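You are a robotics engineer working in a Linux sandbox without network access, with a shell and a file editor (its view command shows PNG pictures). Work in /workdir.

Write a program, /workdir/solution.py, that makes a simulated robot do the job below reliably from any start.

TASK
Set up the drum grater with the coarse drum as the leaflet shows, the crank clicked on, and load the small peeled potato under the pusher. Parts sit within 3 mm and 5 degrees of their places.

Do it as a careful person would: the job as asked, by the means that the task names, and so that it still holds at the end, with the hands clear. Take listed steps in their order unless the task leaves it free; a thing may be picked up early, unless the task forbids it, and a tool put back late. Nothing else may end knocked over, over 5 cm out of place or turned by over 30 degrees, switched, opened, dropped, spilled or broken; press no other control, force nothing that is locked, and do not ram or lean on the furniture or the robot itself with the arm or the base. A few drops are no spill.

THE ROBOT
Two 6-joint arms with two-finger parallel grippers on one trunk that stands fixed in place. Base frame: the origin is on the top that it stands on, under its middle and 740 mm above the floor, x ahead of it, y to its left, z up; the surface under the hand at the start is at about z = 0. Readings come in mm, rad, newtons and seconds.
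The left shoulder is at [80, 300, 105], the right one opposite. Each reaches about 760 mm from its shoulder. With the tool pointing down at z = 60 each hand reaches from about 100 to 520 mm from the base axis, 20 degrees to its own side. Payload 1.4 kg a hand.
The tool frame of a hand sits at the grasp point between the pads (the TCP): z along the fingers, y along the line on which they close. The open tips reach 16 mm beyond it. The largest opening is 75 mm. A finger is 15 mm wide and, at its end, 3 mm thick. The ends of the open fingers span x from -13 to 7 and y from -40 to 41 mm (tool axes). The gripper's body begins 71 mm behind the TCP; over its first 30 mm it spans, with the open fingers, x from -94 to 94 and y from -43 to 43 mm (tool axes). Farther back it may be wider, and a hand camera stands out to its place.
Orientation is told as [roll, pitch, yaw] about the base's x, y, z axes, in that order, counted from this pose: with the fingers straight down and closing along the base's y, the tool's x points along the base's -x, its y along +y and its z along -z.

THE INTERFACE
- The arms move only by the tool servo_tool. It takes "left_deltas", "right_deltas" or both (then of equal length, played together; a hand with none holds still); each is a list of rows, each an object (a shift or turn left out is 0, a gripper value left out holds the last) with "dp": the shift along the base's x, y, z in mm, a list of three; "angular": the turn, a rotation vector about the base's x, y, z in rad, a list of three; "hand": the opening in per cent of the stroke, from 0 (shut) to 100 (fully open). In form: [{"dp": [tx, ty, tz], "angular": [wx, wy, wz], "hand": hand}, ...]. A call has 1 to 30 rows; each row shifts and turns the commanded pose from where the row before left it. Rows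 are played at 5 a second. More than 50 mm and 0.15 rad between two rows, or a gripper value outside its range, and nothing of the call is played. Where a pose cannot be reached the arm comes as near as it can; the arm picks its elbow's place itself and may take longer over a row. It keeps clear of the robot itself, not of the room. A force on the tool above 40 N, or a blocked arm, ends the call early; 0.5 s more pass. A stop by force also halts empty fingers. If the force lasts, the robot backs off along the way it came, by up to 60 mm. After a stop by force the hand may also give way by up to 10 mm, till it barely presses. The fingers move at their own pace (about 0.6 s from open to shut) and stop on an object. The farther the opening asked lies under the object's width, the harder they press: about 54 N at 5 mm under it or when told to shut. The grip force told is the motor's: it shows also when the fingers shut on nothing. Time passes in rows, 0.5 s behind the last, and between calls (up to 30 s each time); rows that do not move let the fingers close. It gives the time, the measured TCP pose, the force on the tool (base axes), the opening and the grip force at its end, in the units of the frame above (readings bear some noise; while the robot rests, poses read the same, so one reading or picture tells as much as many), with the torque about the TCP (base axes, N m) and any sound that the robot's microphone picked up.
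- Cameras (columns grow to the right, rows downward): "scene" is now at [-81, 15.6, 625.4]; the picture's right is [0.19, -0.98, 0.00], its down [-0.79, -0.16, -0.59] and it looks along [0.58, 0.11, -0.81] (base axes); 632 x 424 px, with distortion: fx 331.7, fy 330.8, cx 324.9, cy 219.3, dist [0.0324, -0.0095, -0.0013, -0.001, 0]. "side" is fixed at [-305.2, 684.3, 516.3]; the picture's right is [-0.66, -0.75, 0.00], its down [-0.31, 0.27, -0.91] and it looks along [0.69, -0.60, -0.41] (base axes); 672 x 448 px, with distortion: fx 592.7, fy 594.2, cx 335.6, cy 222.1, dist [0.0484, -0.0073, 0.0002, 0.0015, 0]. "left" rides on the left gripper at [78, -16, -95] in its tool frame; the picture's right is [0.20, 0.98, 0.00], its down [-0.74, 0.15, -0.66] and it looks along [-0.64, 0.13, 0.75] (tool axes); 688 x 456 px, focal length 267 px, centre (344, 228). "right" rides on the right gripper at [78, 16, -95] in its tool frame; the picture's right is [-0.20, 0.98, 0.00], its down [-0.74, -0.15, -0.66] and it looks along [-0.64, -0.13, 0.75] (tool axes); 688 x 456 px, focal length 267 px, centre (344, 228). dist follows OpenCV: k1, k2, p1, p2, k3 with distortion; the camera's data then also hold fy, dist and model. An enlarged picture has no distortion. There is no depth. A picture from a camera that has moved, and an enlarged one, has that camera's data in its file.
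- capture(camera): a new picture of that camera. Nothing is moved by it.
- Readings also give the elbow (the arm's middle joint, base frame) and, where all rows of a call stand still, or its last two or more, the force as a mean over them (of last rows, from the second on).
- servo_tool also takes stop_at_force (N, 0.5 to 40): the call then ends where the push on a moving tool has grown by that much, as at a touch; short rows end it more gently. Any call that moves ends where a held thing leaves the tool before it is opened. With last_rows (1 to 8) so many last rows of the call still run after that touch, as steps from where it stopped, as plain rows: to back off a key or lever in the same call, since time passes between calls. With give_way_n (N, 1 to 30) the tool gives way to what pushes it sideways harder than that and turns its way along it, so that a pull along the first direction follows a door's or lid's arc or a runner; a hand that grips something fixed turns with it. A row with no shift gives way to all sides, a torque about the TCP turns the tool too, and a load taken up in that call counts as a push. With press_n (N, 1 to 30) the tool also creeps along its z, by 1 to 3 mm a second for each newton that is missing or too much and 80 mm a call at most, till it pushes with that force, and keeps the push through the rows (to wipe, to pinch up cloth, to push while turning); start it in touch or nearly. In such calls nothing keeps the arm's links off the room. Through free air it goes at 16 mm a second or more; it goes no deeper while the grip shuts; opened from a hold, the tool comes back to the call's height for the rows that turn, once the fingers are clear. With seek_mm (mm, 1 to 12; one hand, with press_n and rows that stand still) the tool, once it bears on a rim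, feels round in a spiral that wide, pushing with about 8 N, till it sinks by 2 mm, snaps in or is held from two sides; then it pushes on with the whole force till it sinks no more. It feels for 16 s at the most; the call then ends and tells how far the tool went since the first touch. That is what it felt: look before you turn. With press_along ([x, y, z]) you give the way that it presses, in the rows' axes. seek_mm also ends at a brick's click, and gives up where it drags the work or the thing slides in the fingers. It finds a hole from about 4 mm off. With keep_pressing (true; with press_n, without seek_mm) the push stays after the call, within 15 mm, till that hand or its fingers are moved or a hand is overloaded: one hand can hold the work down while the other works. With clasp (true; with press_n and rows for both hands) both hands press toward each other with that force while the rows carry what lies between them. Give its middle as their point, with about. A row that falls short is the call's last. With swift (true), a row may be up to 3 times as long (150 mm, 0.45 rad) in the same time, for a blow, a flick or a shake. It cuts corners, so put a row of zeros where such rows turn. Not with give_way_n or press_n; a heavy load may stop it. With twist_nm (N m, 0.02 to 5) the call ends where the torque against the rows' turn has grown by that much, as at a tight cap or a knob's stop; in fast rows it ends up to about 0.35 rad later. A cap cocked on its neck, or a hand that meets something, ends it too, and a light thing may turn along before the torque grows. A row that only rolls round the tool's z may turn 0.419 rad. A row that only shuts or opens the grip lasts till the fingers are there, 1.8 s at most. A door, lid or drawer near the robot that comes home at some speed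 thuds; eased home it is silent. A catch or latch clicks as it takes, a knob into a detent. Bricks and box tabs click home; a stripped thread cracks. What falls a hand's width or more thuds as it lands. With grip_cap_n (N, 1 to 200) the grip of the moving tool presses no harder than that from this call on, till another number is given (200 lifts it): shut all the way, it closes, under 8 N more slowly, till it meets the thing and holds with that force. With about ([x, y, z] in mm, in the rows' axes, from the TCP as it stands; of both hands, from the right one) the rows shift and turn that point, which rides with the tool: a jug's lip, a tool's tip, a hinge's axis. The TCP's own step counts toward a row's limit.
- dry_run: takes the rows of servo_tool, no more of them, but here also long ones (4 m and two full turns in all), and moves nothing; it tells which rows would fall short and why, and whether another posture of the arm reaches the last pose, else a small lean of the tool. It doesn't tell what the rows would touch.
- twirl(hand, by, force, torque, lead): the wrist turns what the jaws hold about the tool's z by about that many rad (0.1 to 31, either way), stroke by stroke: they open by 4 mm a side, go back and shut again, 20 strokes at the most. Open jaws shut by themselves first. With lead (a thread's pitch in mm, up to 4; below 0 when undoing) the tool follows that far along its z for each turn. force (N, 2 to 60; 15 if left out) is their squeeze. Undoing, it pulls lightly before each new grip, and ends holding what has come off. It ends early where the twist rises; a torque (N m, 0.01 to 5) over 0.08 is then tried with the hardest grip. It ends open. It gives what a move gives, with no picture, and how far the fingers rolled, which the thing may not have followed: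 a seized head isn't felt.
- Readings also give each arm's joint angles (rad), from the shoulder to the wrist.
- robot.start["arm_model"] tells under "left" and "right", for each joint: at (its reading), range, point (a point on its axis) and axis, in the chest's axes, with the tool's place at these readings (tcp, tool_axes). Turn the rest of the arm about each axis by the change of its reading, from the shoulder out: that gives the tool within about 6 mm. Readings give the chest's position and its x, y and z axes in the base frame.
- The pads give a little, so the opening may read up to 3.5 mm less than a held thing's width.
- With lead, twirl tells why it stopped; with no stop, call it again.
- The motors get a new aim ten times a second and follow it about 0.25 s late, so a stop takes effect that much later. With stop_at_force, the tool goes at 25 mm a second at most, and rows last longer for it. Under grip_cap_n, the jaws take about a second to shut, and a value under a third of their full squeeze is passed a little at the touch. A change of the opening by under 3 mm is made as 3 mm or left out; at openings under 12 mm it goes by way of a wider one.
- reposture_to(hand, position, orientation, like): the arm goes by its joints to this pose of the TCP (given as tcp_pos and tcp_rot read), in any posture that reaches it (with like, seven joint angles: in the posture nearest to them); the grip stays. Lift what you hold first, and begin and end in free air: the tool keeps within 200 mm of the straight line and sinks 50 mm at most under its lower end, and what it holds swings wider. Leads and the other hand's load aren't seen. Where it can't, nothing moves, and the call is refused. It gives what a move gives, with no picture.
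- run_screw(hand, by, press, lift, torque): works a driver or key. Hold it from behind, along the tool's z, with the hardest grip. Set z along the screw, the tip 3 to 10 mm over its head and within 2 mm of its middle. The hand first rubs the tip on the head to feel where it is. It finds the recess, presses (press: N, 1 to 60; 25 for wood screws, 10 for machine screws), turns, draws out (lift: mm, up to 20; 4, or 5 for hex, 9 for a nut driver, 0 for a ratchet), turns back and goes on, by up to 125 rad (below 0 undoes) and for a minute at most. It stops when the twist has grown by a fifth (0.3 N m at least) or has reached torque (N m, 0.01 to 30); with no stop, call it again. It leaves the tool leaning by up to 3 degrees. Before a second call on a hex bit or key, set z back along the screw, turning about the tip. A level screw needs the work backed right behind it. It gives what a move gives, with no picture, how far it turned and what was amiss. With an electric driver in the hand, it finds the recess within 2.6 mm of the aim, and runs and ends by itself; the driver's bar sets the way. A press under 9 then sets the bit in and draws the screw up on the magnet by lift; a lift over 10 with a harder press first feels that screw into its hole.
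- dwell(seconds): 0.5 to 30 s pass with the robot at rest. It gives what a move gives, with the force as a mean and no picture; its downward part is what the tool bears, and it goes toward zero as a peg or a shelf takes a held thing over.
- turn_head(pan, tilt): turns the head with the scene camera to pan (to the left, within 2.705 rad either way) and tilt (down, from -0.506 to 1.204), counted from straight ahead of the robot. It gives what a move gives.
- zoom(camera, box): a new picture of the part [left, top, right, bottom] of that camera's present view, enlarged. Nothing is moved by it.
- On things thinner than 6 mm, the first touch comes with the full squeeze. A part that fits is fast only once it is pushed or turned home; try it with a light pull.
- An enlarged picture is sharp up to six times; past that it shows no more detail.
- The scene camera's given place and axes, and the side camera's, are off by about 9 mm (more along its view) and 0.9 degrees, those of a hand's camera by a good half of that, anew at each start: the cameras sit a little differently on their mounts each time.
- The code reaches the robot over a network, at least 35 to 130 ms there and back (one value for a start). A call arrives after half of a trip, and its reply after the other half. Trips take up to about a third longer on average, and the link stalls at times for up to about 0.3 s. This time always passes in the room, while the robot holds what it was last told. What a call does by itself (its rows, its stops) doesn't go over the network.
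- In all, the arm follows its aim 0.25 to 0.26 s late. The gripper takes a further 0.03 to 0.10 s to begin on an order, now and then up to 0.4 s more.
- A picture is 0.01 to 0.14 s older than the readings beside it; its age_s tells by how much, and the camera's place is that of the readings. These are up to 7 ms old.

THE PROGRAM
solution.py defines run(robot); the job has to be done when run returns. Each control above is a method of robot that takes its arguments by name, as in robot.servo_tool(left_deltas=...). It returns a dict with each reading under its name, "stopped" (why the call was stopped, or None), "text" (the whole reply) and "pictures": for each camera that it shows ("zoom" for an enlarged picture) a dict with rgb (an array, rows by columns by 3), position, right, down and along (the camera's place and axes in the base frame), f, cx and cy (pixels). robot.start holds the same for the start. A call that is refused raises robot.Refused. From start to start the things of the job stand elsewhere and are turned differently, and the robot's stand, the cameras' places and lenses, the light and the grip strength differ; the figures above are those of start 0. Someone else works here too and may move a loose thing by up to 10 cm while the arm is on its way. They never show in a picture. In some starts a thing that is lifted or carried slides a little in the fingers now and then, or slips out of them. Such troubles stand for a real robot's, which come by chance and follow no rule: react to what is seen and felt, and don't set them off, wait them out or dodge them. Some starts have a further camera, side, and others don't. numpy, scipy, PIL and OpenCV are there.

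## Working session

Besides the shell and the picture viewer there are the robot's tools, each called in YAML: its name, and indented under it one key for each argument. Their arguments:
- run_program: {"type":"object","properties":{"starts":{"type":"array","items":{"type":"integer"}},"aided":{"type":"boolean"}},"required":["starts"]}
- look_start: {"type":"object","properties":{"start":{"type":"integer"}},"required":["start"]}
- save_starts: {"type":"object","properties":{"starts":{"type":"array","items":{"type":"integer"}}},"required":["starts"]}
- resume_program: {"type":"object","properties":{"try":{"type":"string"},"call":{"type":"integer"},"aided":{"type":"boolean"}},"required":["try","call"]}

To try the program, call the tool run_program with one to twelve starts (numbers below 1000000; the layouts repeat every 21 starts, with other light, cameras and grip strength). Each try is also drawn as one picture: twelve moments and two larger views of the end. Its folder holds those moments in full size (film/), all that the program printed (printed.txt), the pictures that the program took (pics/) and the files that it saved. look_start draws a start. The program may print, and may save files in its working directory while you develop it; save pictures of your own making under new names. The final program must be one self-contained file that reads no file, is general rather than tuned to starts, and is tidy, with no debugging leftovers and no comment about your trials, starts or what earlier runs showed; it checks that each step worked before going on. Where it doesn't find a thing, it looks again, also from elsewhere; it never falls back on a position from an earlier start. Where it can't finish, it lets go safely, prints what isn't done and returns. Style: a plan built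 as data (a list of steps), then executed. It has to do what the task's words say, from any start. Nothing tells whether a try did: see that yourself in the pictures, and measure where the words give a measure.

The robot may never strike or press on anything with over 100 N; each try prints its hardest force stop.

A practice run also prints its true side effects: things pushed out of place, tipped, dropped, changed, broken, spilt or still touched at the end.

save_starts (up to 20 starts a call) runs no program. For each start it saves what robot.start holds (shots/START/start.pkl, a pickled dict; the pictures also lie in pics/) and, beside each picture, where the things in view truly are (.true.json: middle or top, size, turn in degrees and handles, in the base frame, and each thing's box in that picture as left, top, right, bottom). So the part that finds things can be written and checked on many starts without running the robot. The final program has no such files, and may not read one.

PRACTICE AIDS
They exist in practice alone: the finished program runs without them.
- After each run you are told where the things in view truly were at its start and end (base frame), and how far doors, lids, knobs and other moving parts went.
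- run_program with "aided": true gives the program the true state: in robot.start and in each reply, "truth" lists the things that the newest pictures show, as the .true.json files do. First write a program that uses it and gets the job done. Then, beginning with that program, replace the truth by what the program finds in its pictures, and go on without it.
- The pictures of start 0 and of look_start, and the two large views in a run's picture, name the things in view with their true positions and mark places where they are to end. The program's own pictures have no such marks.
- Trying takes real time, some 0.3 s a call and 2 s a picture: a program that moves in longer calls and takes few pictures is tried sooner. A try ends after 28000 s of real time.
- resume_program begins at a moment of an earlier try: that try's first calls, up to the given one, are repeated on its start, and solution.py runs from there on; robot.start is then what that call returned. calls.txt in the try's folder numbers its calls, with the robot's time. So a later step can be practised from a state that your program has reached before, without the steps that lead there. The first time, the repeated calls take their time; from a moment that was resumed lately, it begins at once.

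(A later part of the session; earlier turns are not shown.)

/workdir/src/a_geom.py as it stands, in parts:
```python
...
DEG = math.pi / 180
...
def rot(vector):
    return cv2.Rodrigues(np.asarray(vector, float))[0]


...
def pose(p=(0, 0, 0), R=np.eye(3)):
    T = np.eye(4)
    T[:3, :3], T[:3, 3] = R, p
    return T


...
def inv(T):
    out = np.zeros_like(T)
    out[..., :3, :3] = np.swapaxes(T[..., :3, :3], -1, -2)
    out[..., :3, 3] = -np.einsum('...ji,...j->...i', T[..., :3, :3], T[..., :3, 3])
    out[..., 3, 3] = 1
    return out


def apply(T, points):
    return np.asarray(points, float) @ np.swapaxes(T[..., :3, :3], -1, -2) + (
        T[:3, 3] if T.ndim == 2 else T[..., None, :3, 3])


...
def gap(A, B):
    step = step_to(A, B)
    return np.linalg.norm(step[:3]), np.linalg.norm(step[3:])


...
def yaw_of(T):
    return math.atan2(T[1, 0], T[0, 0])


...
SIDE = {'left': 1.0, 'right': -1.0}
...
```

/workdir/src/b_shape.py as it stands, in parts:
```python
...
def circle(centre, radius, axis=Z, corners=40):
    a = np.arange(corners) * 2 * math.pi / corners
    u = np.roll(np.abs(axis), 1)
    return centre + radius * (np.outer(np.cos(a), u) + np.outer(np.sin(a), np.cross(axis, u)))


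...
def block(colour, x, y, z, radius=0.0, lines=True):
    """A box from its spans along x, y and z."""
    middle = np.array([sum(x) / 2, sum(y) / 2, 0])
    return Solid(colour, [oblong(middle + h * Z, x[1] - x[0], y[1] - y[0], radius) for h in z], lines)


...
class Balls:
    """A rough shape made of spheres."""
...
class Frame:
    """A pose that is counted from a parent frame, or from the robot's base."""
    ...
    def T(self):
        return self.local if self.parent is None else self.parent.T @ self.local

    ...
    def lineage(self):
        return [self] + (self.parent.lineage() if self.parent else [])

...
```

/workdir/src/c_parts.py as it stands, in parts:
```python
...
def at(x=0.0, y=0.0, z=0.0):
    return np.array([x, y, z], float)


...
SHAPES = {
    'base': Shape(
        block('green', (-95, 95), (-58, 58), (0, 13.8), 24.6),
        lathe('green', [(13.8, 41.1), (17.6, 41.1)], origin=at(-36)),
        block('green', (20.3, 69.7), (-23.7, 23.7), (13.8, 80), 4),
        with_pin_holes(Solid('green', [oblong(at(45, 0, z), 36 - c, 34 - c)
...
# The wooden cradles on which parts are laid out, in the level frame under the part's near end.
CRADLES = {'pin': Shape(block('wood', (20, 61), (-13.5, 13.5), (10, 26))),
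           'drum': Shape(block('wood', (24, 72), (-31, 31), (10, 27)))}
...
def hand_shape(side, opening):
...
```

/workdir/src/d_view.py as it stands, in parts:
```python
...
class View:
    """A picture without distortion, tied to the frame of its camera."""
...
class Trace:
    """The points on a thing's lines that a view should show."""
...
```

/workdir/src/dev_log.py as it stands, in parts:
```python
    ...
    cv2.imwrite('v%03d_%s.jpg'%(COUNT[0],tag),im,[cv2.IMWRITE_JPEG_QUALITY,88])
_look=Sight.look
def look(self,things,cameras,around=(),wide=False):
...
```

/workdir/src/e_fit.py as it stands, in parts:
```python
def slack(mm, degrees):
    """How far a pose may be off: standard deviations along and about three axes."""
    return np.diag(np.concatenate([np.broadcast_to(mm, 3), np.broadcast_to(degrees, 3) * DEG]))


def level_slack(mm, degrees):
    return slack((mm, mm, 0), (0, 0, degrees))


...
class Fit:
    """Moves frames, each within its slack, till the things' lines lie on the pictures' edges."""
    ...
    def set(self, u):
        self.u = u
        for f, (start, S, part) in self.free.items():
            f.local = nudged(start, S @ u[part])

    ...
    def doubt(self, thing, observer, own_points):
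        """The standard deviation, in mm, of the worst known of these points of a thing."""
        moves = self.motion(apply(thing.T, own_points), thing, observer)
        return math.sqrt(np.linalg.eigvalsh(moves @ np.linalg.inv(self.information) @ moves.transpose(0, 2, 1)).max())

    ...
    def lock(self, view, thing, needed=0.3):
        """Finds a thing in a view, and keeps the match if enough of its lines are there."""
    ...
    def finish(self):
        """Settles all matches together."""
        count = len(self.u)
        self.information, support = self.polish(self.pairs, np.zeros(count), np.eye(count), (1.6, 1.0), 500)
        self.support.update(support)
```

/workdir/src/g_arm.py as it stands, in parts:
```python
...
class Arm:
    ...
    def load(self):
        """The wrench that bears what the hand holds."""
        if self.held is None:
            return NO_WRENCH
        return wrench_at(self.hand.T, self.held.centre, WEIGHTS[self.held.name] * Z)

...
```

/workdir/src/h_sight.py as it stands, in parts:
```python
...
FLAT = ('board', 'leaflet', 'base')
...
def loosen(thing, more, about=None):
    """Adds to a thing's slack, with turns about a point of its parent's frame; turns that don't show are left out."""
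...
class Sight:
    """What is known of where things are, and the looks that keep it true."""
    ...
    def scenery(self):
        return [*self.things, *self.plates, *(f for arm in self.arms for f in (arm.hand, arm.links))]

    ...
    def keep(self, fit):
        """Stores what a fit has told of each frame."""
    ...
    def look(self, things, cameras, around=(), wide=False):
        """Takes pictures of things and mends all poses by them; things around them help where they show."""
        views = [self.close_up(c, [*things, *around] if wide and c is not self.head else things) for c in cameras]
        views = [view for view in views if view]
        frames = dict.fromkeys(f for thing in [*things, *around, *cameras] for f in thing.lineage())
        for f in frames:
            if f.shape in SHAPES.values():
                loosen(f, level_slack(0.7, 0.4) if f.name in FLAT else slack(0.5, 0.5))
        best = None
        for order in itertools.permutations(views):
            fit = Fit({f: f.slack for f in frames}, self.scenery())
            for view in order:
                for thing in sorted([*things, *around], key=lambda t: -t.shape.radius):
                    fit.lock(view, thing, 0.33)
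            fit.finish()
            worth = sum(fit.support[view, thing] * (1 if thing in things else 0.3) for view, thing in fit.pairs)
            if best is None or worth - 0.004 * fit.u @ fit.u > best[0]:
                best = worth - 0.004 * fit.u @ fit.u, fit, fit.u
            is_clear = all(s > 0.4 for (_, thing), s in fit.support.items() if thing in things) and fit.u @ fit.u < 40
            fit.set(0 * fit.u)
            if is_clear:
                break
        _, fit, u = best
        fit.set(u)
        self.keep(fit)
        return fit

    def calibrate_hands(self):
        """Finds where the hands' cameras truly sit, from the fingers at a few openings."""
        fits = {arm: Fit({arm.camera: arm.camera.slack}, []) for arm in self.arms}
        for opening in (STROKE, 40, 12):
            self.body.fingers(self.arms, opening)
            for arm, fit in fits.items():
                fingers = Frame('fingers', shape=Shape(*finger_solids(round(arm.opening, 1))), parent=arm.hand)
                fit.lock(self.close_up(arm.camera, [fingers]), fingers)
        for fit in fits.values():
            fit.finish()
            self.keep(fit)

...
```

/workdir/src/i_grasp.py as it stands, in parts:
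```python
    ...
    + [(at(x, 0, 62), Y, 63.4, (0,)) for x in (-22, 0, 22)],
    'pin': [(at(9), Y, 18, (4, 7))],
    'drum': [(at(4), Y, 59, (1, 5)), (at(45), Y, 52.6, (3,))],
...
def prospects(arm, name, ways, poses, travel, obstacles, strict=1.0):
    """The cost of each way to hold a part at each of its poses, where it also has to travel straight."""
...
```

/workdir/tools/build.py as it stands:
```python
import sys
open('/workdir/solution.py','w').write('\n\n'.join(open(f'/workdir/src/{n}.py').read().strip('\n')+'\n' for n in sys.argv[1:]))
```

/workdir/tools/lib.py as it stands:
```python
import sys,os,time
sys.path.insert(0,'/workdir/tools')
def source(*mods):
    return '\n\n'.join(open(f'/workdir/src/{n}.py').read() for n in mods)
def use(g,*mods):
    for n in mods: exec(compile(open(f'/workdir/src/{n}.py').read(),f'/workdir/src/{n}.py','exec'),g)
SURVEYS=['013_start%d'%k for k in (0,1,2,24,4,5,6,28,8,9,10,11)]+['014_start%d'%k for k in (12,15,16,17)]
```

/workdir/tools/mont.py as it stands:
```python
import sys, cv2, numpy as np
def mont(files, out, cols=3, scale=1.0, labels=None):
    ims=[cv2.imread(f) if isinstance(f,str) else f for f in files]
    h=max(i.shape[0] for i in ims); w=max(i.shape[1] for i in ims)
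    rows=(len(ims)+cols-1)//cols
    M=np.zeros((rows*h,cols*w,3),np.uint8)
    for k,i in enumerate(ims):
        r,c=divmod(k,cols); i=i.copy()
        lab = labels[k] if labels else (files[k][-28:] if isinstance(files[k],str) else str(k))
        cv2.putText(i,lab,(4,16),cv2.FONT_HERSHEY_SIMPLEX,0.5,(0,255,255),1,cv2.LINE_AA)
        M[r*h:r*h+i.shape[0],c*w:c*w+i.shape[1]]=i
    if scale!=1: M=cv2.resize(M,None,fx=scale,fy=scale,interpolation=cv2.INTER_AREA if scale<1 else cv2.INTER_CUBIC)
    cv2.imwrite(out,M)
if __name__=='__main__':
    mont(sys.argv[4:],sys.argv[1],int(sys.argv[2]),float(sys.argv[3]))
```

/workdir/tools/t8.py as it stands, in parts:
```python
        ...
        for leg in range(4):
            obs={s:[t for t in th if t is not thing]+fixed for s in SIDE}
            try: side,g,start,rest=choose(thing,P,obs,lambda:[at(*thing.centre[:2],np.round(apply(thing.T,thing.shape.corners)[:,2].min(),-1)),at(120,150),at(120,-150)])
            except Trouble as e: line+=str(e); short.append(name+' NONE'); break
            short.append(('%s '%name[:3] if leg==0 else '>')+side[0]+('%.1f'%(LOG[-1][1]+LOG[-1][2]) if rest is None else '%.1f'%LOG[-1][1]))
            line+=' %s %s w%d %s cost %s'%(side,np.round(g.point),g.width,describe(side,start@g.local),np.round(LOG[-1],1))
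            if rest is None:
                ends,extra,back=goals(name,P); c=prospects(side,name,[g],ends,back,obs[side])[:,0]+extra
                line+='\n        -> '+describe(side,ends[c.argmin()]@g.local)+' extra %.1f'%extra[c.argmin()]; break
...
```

View /workdir/view/a.png

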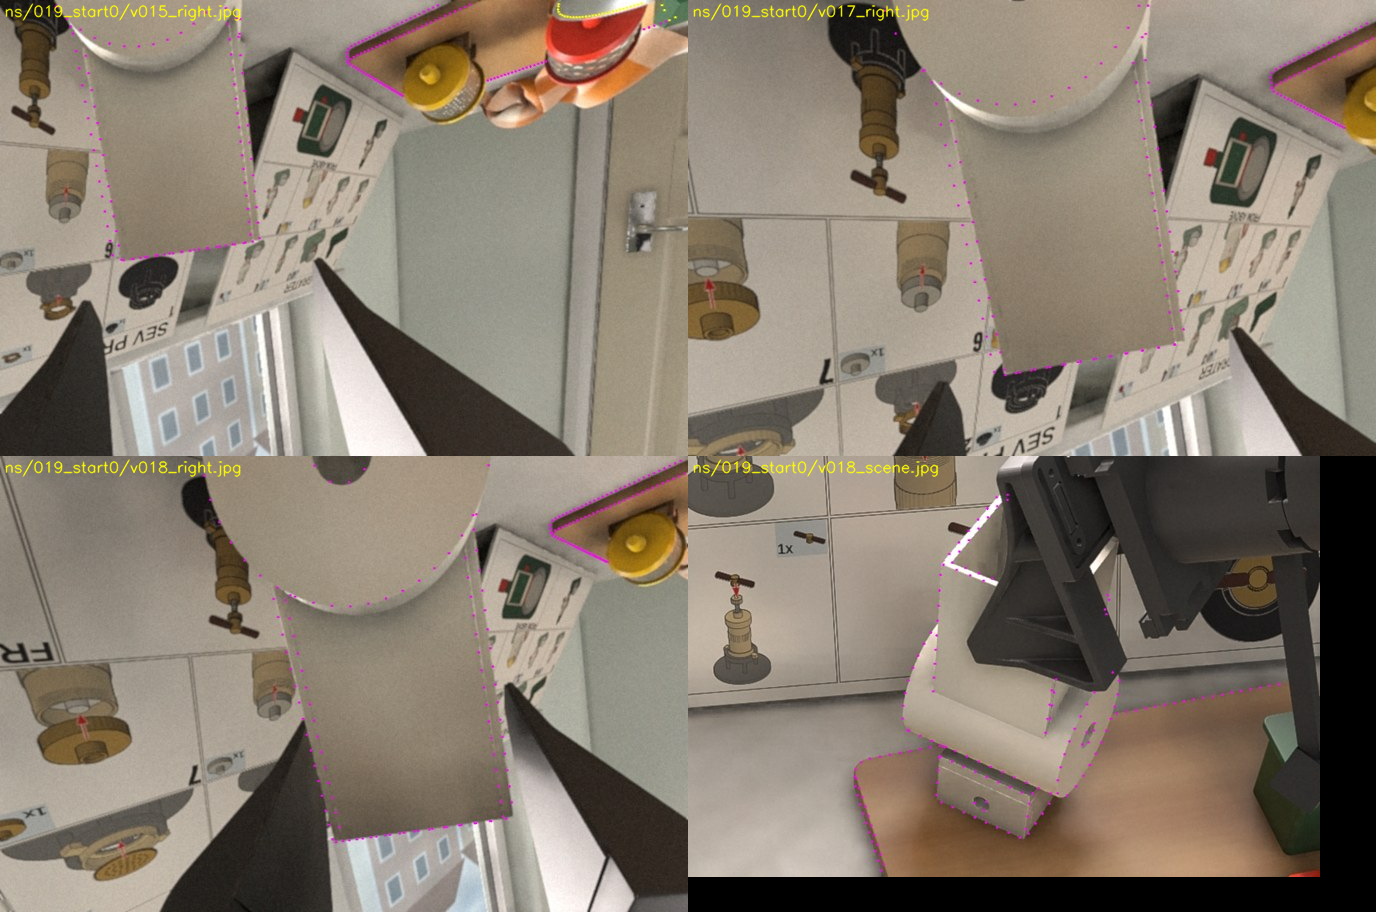

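```bash
cd /workdir; python - <<'E'
def sub(p,a,b,n=1):
    s=open(p).read(); assert s.count(a)>=1,(p,a); open(p,'w').write(s.replace(a,b,n))
p='src/h_sight.py'
s=open(p).read()
a=s.index("        frames = dict.fromkeys(f for thing in [*things, *around, *cameras]"); b=s.index("    def calibrate_hands")
s=s[:a]+'''        frames = dict.fromkeys(f for thing in [*things, *around, *cameras] for f in thing.lineage())
        for f in frames:
            if f.shape in SHAPES.values():
                loosen(f, level_slack(0.7, 0.4) if f.name in FLAT else slack(0.5, 0.5))
        fit = match(frames, self.scenery(), views, things, around)
        self.keep(fit)
        return fit

'''+s[b:]
open(p,'w').write(s)
open('src/e_fit.py','a').write('''

def match(frames, scenery, views, things, around):
    """Fits frames to views of things, and of those around them; in another order if the first leaves doubt."""
    shares = {}
    for view, thing in itertools.product(views, [*things, *around]):
        trace = Trace(view, thing, scenery, 110)
        if len(trace) > 0.3 * trace.unhidden or trace.share > 0.2:
            shares[view, thing] = math.sqrt(trace.share) * (1 if thing in things else 0.3)
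    best = None
    for order in itertools.permutations(sorted(views, key=lambda v: -sum(shares.get((v, t), 0) for t in things))):
        fit = Fit({f: f.slack for f in frames}, scenery)
        for pair in itertools.product(order, sorted([*things, *around], key=lambda t: -t.shape.radius)):
            if pair in shares:
                fit.lock(*pair, 0.33)
        fit.finish()
        worth = sum(fit.support[pair] * shares[pair] for pair in fit.pairs) - 0.003 * fit.u @ fit.u
        if best is None or worth > best[0]:
            best = worth, fit, fit.u
        is_clear = all(s > 0.6 for (_, thing), s in fit.support.items() if thing in things) and fit.u @ fit.u < 40
        fit.set(0 * fit.u)
        if is_clear:
            break
    best[1].set(best[2])
    return best[1]
''')
p='src/dev_log.py'
sub(p,"_look=Sight.look","""_match=match
def match(frames,scenery,views,things,around):
    allf=list(dict.fromkeys([g for f in [*frames,*scenery] for g in f.lineage()])); ix=allf.index
    def sh(f):
        if f.shape is None: return None
        if isinstance(f.shape,Balls): return ('balls',f.shape.centres,f.shape.radii)
        if f.name.endswith('hand'): return ('hand',f.name.split()[0],round(2*np.abs(f.shape.solids[5].corners[:,1]).min()))
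        return ('shape',[k for k,v in SHAPES.items() if v is f.shape][0])
    pickle.dump(dict(frames=[(f.name,f.local,f.slack,ix(f.parent) if f.parent else None,sh(f)) for f in allf],free=list(map(ix,frames)),scenery=list(map(ix,scenery)),
        things=list(map(ix,things)),around=list(map(ix,around)),truth=dict(TALK[0].truth),
        views=[(ix(v.camera),v.f,v.middle+0.5,v.white,cv2.imencode('.jpg',v.rgb,[cv2.IMWRITE_JPEG_QUALITY,97,cv2.IMWRITE_JPEG_SAMPLING_FACTOR,cv2.IMWRITE_JPEG_SAMPLING_FACTOR_444])[1]) for v in views]),open('look%03d.pkl'%COUNT[0],'wb'))
    return _match(frames,scenery,views,things,around)
_look=Sight.look""")
E
cat > tools/rl.py <<'E'
# replay looks: python tools/rl.py RUN_startN n1,n2 | all   (V=1 draws view/a.png)
from lib import *
import pickle,glob
use(globals(),'a_geom','b_shape','c_parts','d_view','e_fit')
from mont import mont
def load_look(run,n):
    D=pickle.load(open('/workdir/runs/%s/look%03d.pkl'%(run,n),'rb')); F=[]
    for name,local,sl,par,sh in D['frames']:
        shape=None if sh is None else Balls(*sh[1:]) if sh[0]=='balls' else hand_shape(*sh[1:]) if sh[0]=='hand' else SHAPES[sh[1]]
        f=Frame(name,local,shape); f.slack=sl; F.append(f)
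    for f,d in zip(F,D['frames']): f.parent=None if d[3] is None else F[d[3]]
    views=[View(F[c],dict(rgb=cv2.imdecode(j,1),f=f,cx=m[0],cy=m[1]),w) for c,f,m,w,j in D['views']]
    g=lambda k:[F[i] for i in D[k]]
    return g('free'),g('scenery'),views,g('things'),g('around')
def overlay(view,things,scenery,fit):
    im=view.rgb[...,::-1].copy()
    for t in things:
        for p in Trace(view,t,scenery,400).pixels: cv2.circle(im,tuple(np.rint(p*16).astype(int).tolist()),12,(255,0,255) if fit is None or (view,t) in fit.pairs else (0,255,255),-1,cv2.LINE_AA,4)
    return im
if __name__=='__main__':
    run=sys.argv[1]; ims=[]; lab=[]
    ns=[int(f[-7:-4]) for f in sorted(glob.glob('/workdir/runs/%s/look*.pkl'%run))] if sys.argv[2]=='all' else map(int,sys.argv[2].split(','))
    for n in ns:
        a=free,scenery,views,things,around=load_look(run,n); t0=time.time(); before=[inv(views[-1].camera.T)@t.T for t in things]
        fit=match(*a)
        print(n,*[v.camera.name[0]+':'+','.join('%s%d'%(t.name[:3],100*s) for (w,t),s in fit.support.items() if w is v) for v in views],'| u2 %.0f'%(fit.u@fit.u),
          *['%s %.1f/%.1f'%(t.name[:3],np.linalg.norm(apply(B,t.shape.centre)-apply(inv(views[-1].camera.T)@t.T,t.shape.centre)),gap(B,inv(views[-1].camera.T)@t.T)[1]/DEG) for t,B in zip(things,before)],'%.1fs'%(time.time()-t0))
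        if os.environ.get('V'):
            for v in views: ims.append(overlay(v,things+around,scenery,fit)); lab.append('%d %s'%(n,v.camera.name))
    if ims: mont(ims,'/workdir/view/a.png',2 if len(ims)<5 else 3,1 if len(ims)<5 else 0.75,lab)
E
cat tools/t9.py | head -30
```

```text
exec(open('/workdir/tools/t8.py').read().split("if __name__")[0])
th,fixed=world(sys.argv[1]); get=lambda k:[t for t in th if t.name==k][0]
y=np.mean([t.T[1,3] for t in th if t.name=='board'])
get('base').local=pose((280,y,0),rot(-Z*math.pi/2))
for name,seat in SEATS.items():
    if name==sys.argv[2]: break
    get(name).local=get(seat.on).T@seat.local
thing=get(name); obs=[t for t in th if t is not thing]+fixed; side='right'
W=grips(name,side); ends,extra,back=goals(name,get(seat.on).T)
a=prospects(side,name,W,variants(name,thing.T),LIFT*Z,obs); b=prospects(side,name,W,ends,back,obs)
print(len(W),np.round(thing.T,2))
for k,g in enumerate(W):
    H=thing.T@g.local
    if H[2,2]<-0.72 and abs(H[0,2])<0.3 and g.cost>0.7: print(describe(side,H),np.round([a[:,k].min(),b[:,k].min()],1),np.round(extra[np.isfinite(b[:,k])].min(initial=9),1))
print()
for k,g in enumerate(W):
    H=thing.T@g.local
    if abs(H[0,2]+0.1)<0.05 and abs(H[1,2]-0.46)<0.05 and H[2,2]<0 and H[1,0]<0 and g.cost>0.7:
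        for e in (ends[-3],thing.T):
            H=e@g.local; print(describe(side,H),inverse(side,H)[0].round(2),inverse(side,H@pose(-BACK*Z))[1],inverse(side,shifted(H,back))[1])
            f,r=hand_skin(side,g.opening)
            print([(o.name,round(float(clearance(apply(H,f)[None],[o])[0]),1),round(float(clearance(apply(H,r)[None],[o])[0]),1)) for o in obs if o.name in('housing','pusher','drum','board','pin')])
```

```bash
cd /workdir; python - <<'E'
def sub(p,a,b,n=1):
    s=open(p).read(); assert s.count(a)>=1,(p,a); open(p,'w').write(s.replace(a,b,n))
sub('src/i_grasp.py',"'pin': [(at(9), Y, 18, (4, 7))],","'pin': [(at(9), Y, 18, (4, 7)), (at(6), Y, 18, (9,)), (at(52), Y, 7.1, (8,))],")
sub('src/c_parts.py',"block('wood', (20, 61), (-13.5, 13.5), (10, 26))","block('wood', (21, 61), (-13.5, 13.5), (10, 26))")
p='tools/t8.py'
sub(p,"if __name__","""A=collections.namedtuple('A','side shy'); ARMS=[A(s,0) for s in SIDE]
def cradles(th):
    return [Frame('cradle',pose(t.T[:3,3]*(1,1,0),rot(yaw_of(t.T)*Z)),CRADLES[t.name]) for t in th if t.name in CRADLES]
if __name__""")
sub(p,"    y=np.mean","    fixed+=cradles(th)\n    y=np.mean")
sub(p,"for s in SIDE}\n            try: side,g","for s in ARMS}\n            try: arm,g")
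sub(p,"            short.append(('%s '","            side=arm.side; short.append(('%s '")
sub(p,"prospects(side,name,[g],ends,back,obs[side])","prospects(arm,name,[g],ends,back,obs[arm])")
E
ls view/things*; export OMP_NUM_THREADS=1; (V=1 python tools/t8.py 1 250 > view/o1.txt &  python tools/t8.py 0,2,4,24,5,6 280 > view/o2.txt; wait); cat view/o1.txt view/o2.txt
```

```text
view/things_0.pkl
view/things_1.pkl
view/things_10.pkl
view/things_11.pkl
view/things_12.pkl
view/things_15.pkl
view/things_16.pkl
view/things_17.pkl
view/things_2.pkl
view/things_24.pkl
view/things_28.pkl
view/things_4.pkl
view/things_5.pkl
view/things_6.pkl
view/things_8.pkl
view/things_9.pkl
   bowl  left [48.  0. 36.] w2 z[ 0.4 -0.4 -0.9] x[-0.8  0.4 -0.5] room 0.89 cost [1.1 1.2 1.2]
        -> z[ 0.3 -0.4 -0.9] x[-0.7  0.6 -0.5] room 1.07 extra 0.0 0.4s
   housing  left [  0.   0. 140.] w54 z[ 0.2 -1.   0. ] x[ 0. -0. -1.] room 0.63 cost [1.3 1.3 1.1]
        -> z[ 0. -1.  0.] x[ 0.  0. -1.] room 0.85 extra 0.0 3.8s
   pin no hand can bring the pin to its place 8.3s
   drum  left [4. 0. 0.] w59 z[ 0.  -0.6 -0.8] x[ 0.   0.8 -0.6] room 0.61 cost [2.5 2.6 2.5]
        -> z[ 0.6 -0.6 -0.5] x[ 0.5  0.8 -0.4] room 0.94 extra 0.0 1.8s
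   crank  right [ 44.   0. -52.] w21 z[ 0.   0.1 -1. ] x[0.  1.  0.1] room 0.54 cost [2.9 3.  4.7]
        -> z[ 0.3  0.1 -0.9] x[-0.   1.   0.1] room 0.37 extra 1.9 4.7s
   potato  right [0. 0. 0.] w46 z[ 0.   0.4 -0.9] x[ 0.  -0.9 -0.4] room 0.98 cost [2.1 2.3 3.4]
        -> z[ 0.8  0.5 -0.3] x[-0.3 -0.2 -0.9] room 0.53 extra 0.5 2.5s
   pusher  right [ 0.  0. 69.] w29 z[ 0.9  0.  -0.5] x[-0.5 -0.  -0.9] room 0.56 cost [1.6 1.6 1.6]
        -> z[ 0.8  0.4 -0.5] x[-0.4 -0.2 -0.9] room 0.63 extra 0.0 3.8s
1 250.0 -126 bow l2.4 hou l2.4 pin NONE dru l5.1 cra r7.7 pot r5.7 pus r3.2
0 280.0 32 bow l2.3 hou r2.3 pin l5.8 dru l5.8 cra r8.0 pot l9.0 pus r3.2
2 280.0 22 bow l2.4 hou l2.4 pin l7.1 dru l7.5 cra r7.1 pot l7.0 pus r3.1
4 280.0 27 bow l2.4 hou r1.1 >l2.4 pin l5.8 dru l5.8 cra r7.0 pot l5.3 pus r3.2
24 280.0 -125 bow l2.3 hou r2.5 pin NONE dru l4.9 cra r7.3 pot r4.8 pus r3.3
5 280.0 -129 bow l2.4 hou r1.3 >r2.9 pin NONE dru l5.0 cra r7.1 pot r4.8
6 280.0 -136 bow l2.3 hou r3.7 >r2.5 pin NONE dru l4.8 cra r7.3 pot l5.6 pus r3.3
```

```bash
cd /workdir; ls; wc -l src/*.py; cat tools/b.sh
```

```text
__pycache__
pics
runs
shots
solution.py
src
start0
tools
view
   164 src/a_geom.py
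   206 src/b_shape.py
   177 src/c_parts.py
   168 src/d_view.py
    66 src/dev_basic.py
    16 src/dev_e1.py
    24 src/dev_e2.py
    54 src/dev_e3.py
    35 src/dev_e4.py
    37 src/dev_e5.py
    24 src/dev_e6.py
    30 src/dev_e7.py
    27 src/dev_e8.py
    35 src/dev_e9.py
    75 src/dev_log.py
    11 src/dev_r1.py
    18 src/dev_truth.py
   197 src/e_fit.py
    96 src/f_space.py
   241 src/g_arm.py
   311 src/h_sight.py
   178 src/i_grasp.py
   346 src/j_job.py
    23 src/kin0.py
  2559 total
#!/bin/sh
cd /workdir; python tools/build.py a_geom b_shape c_parts d_view e_fit f_space g_arm h_sight i_grasp j_job "$@"; python -m pyflakes solution.py 2>/dev/null | head; python -m py_compile solution.py
```

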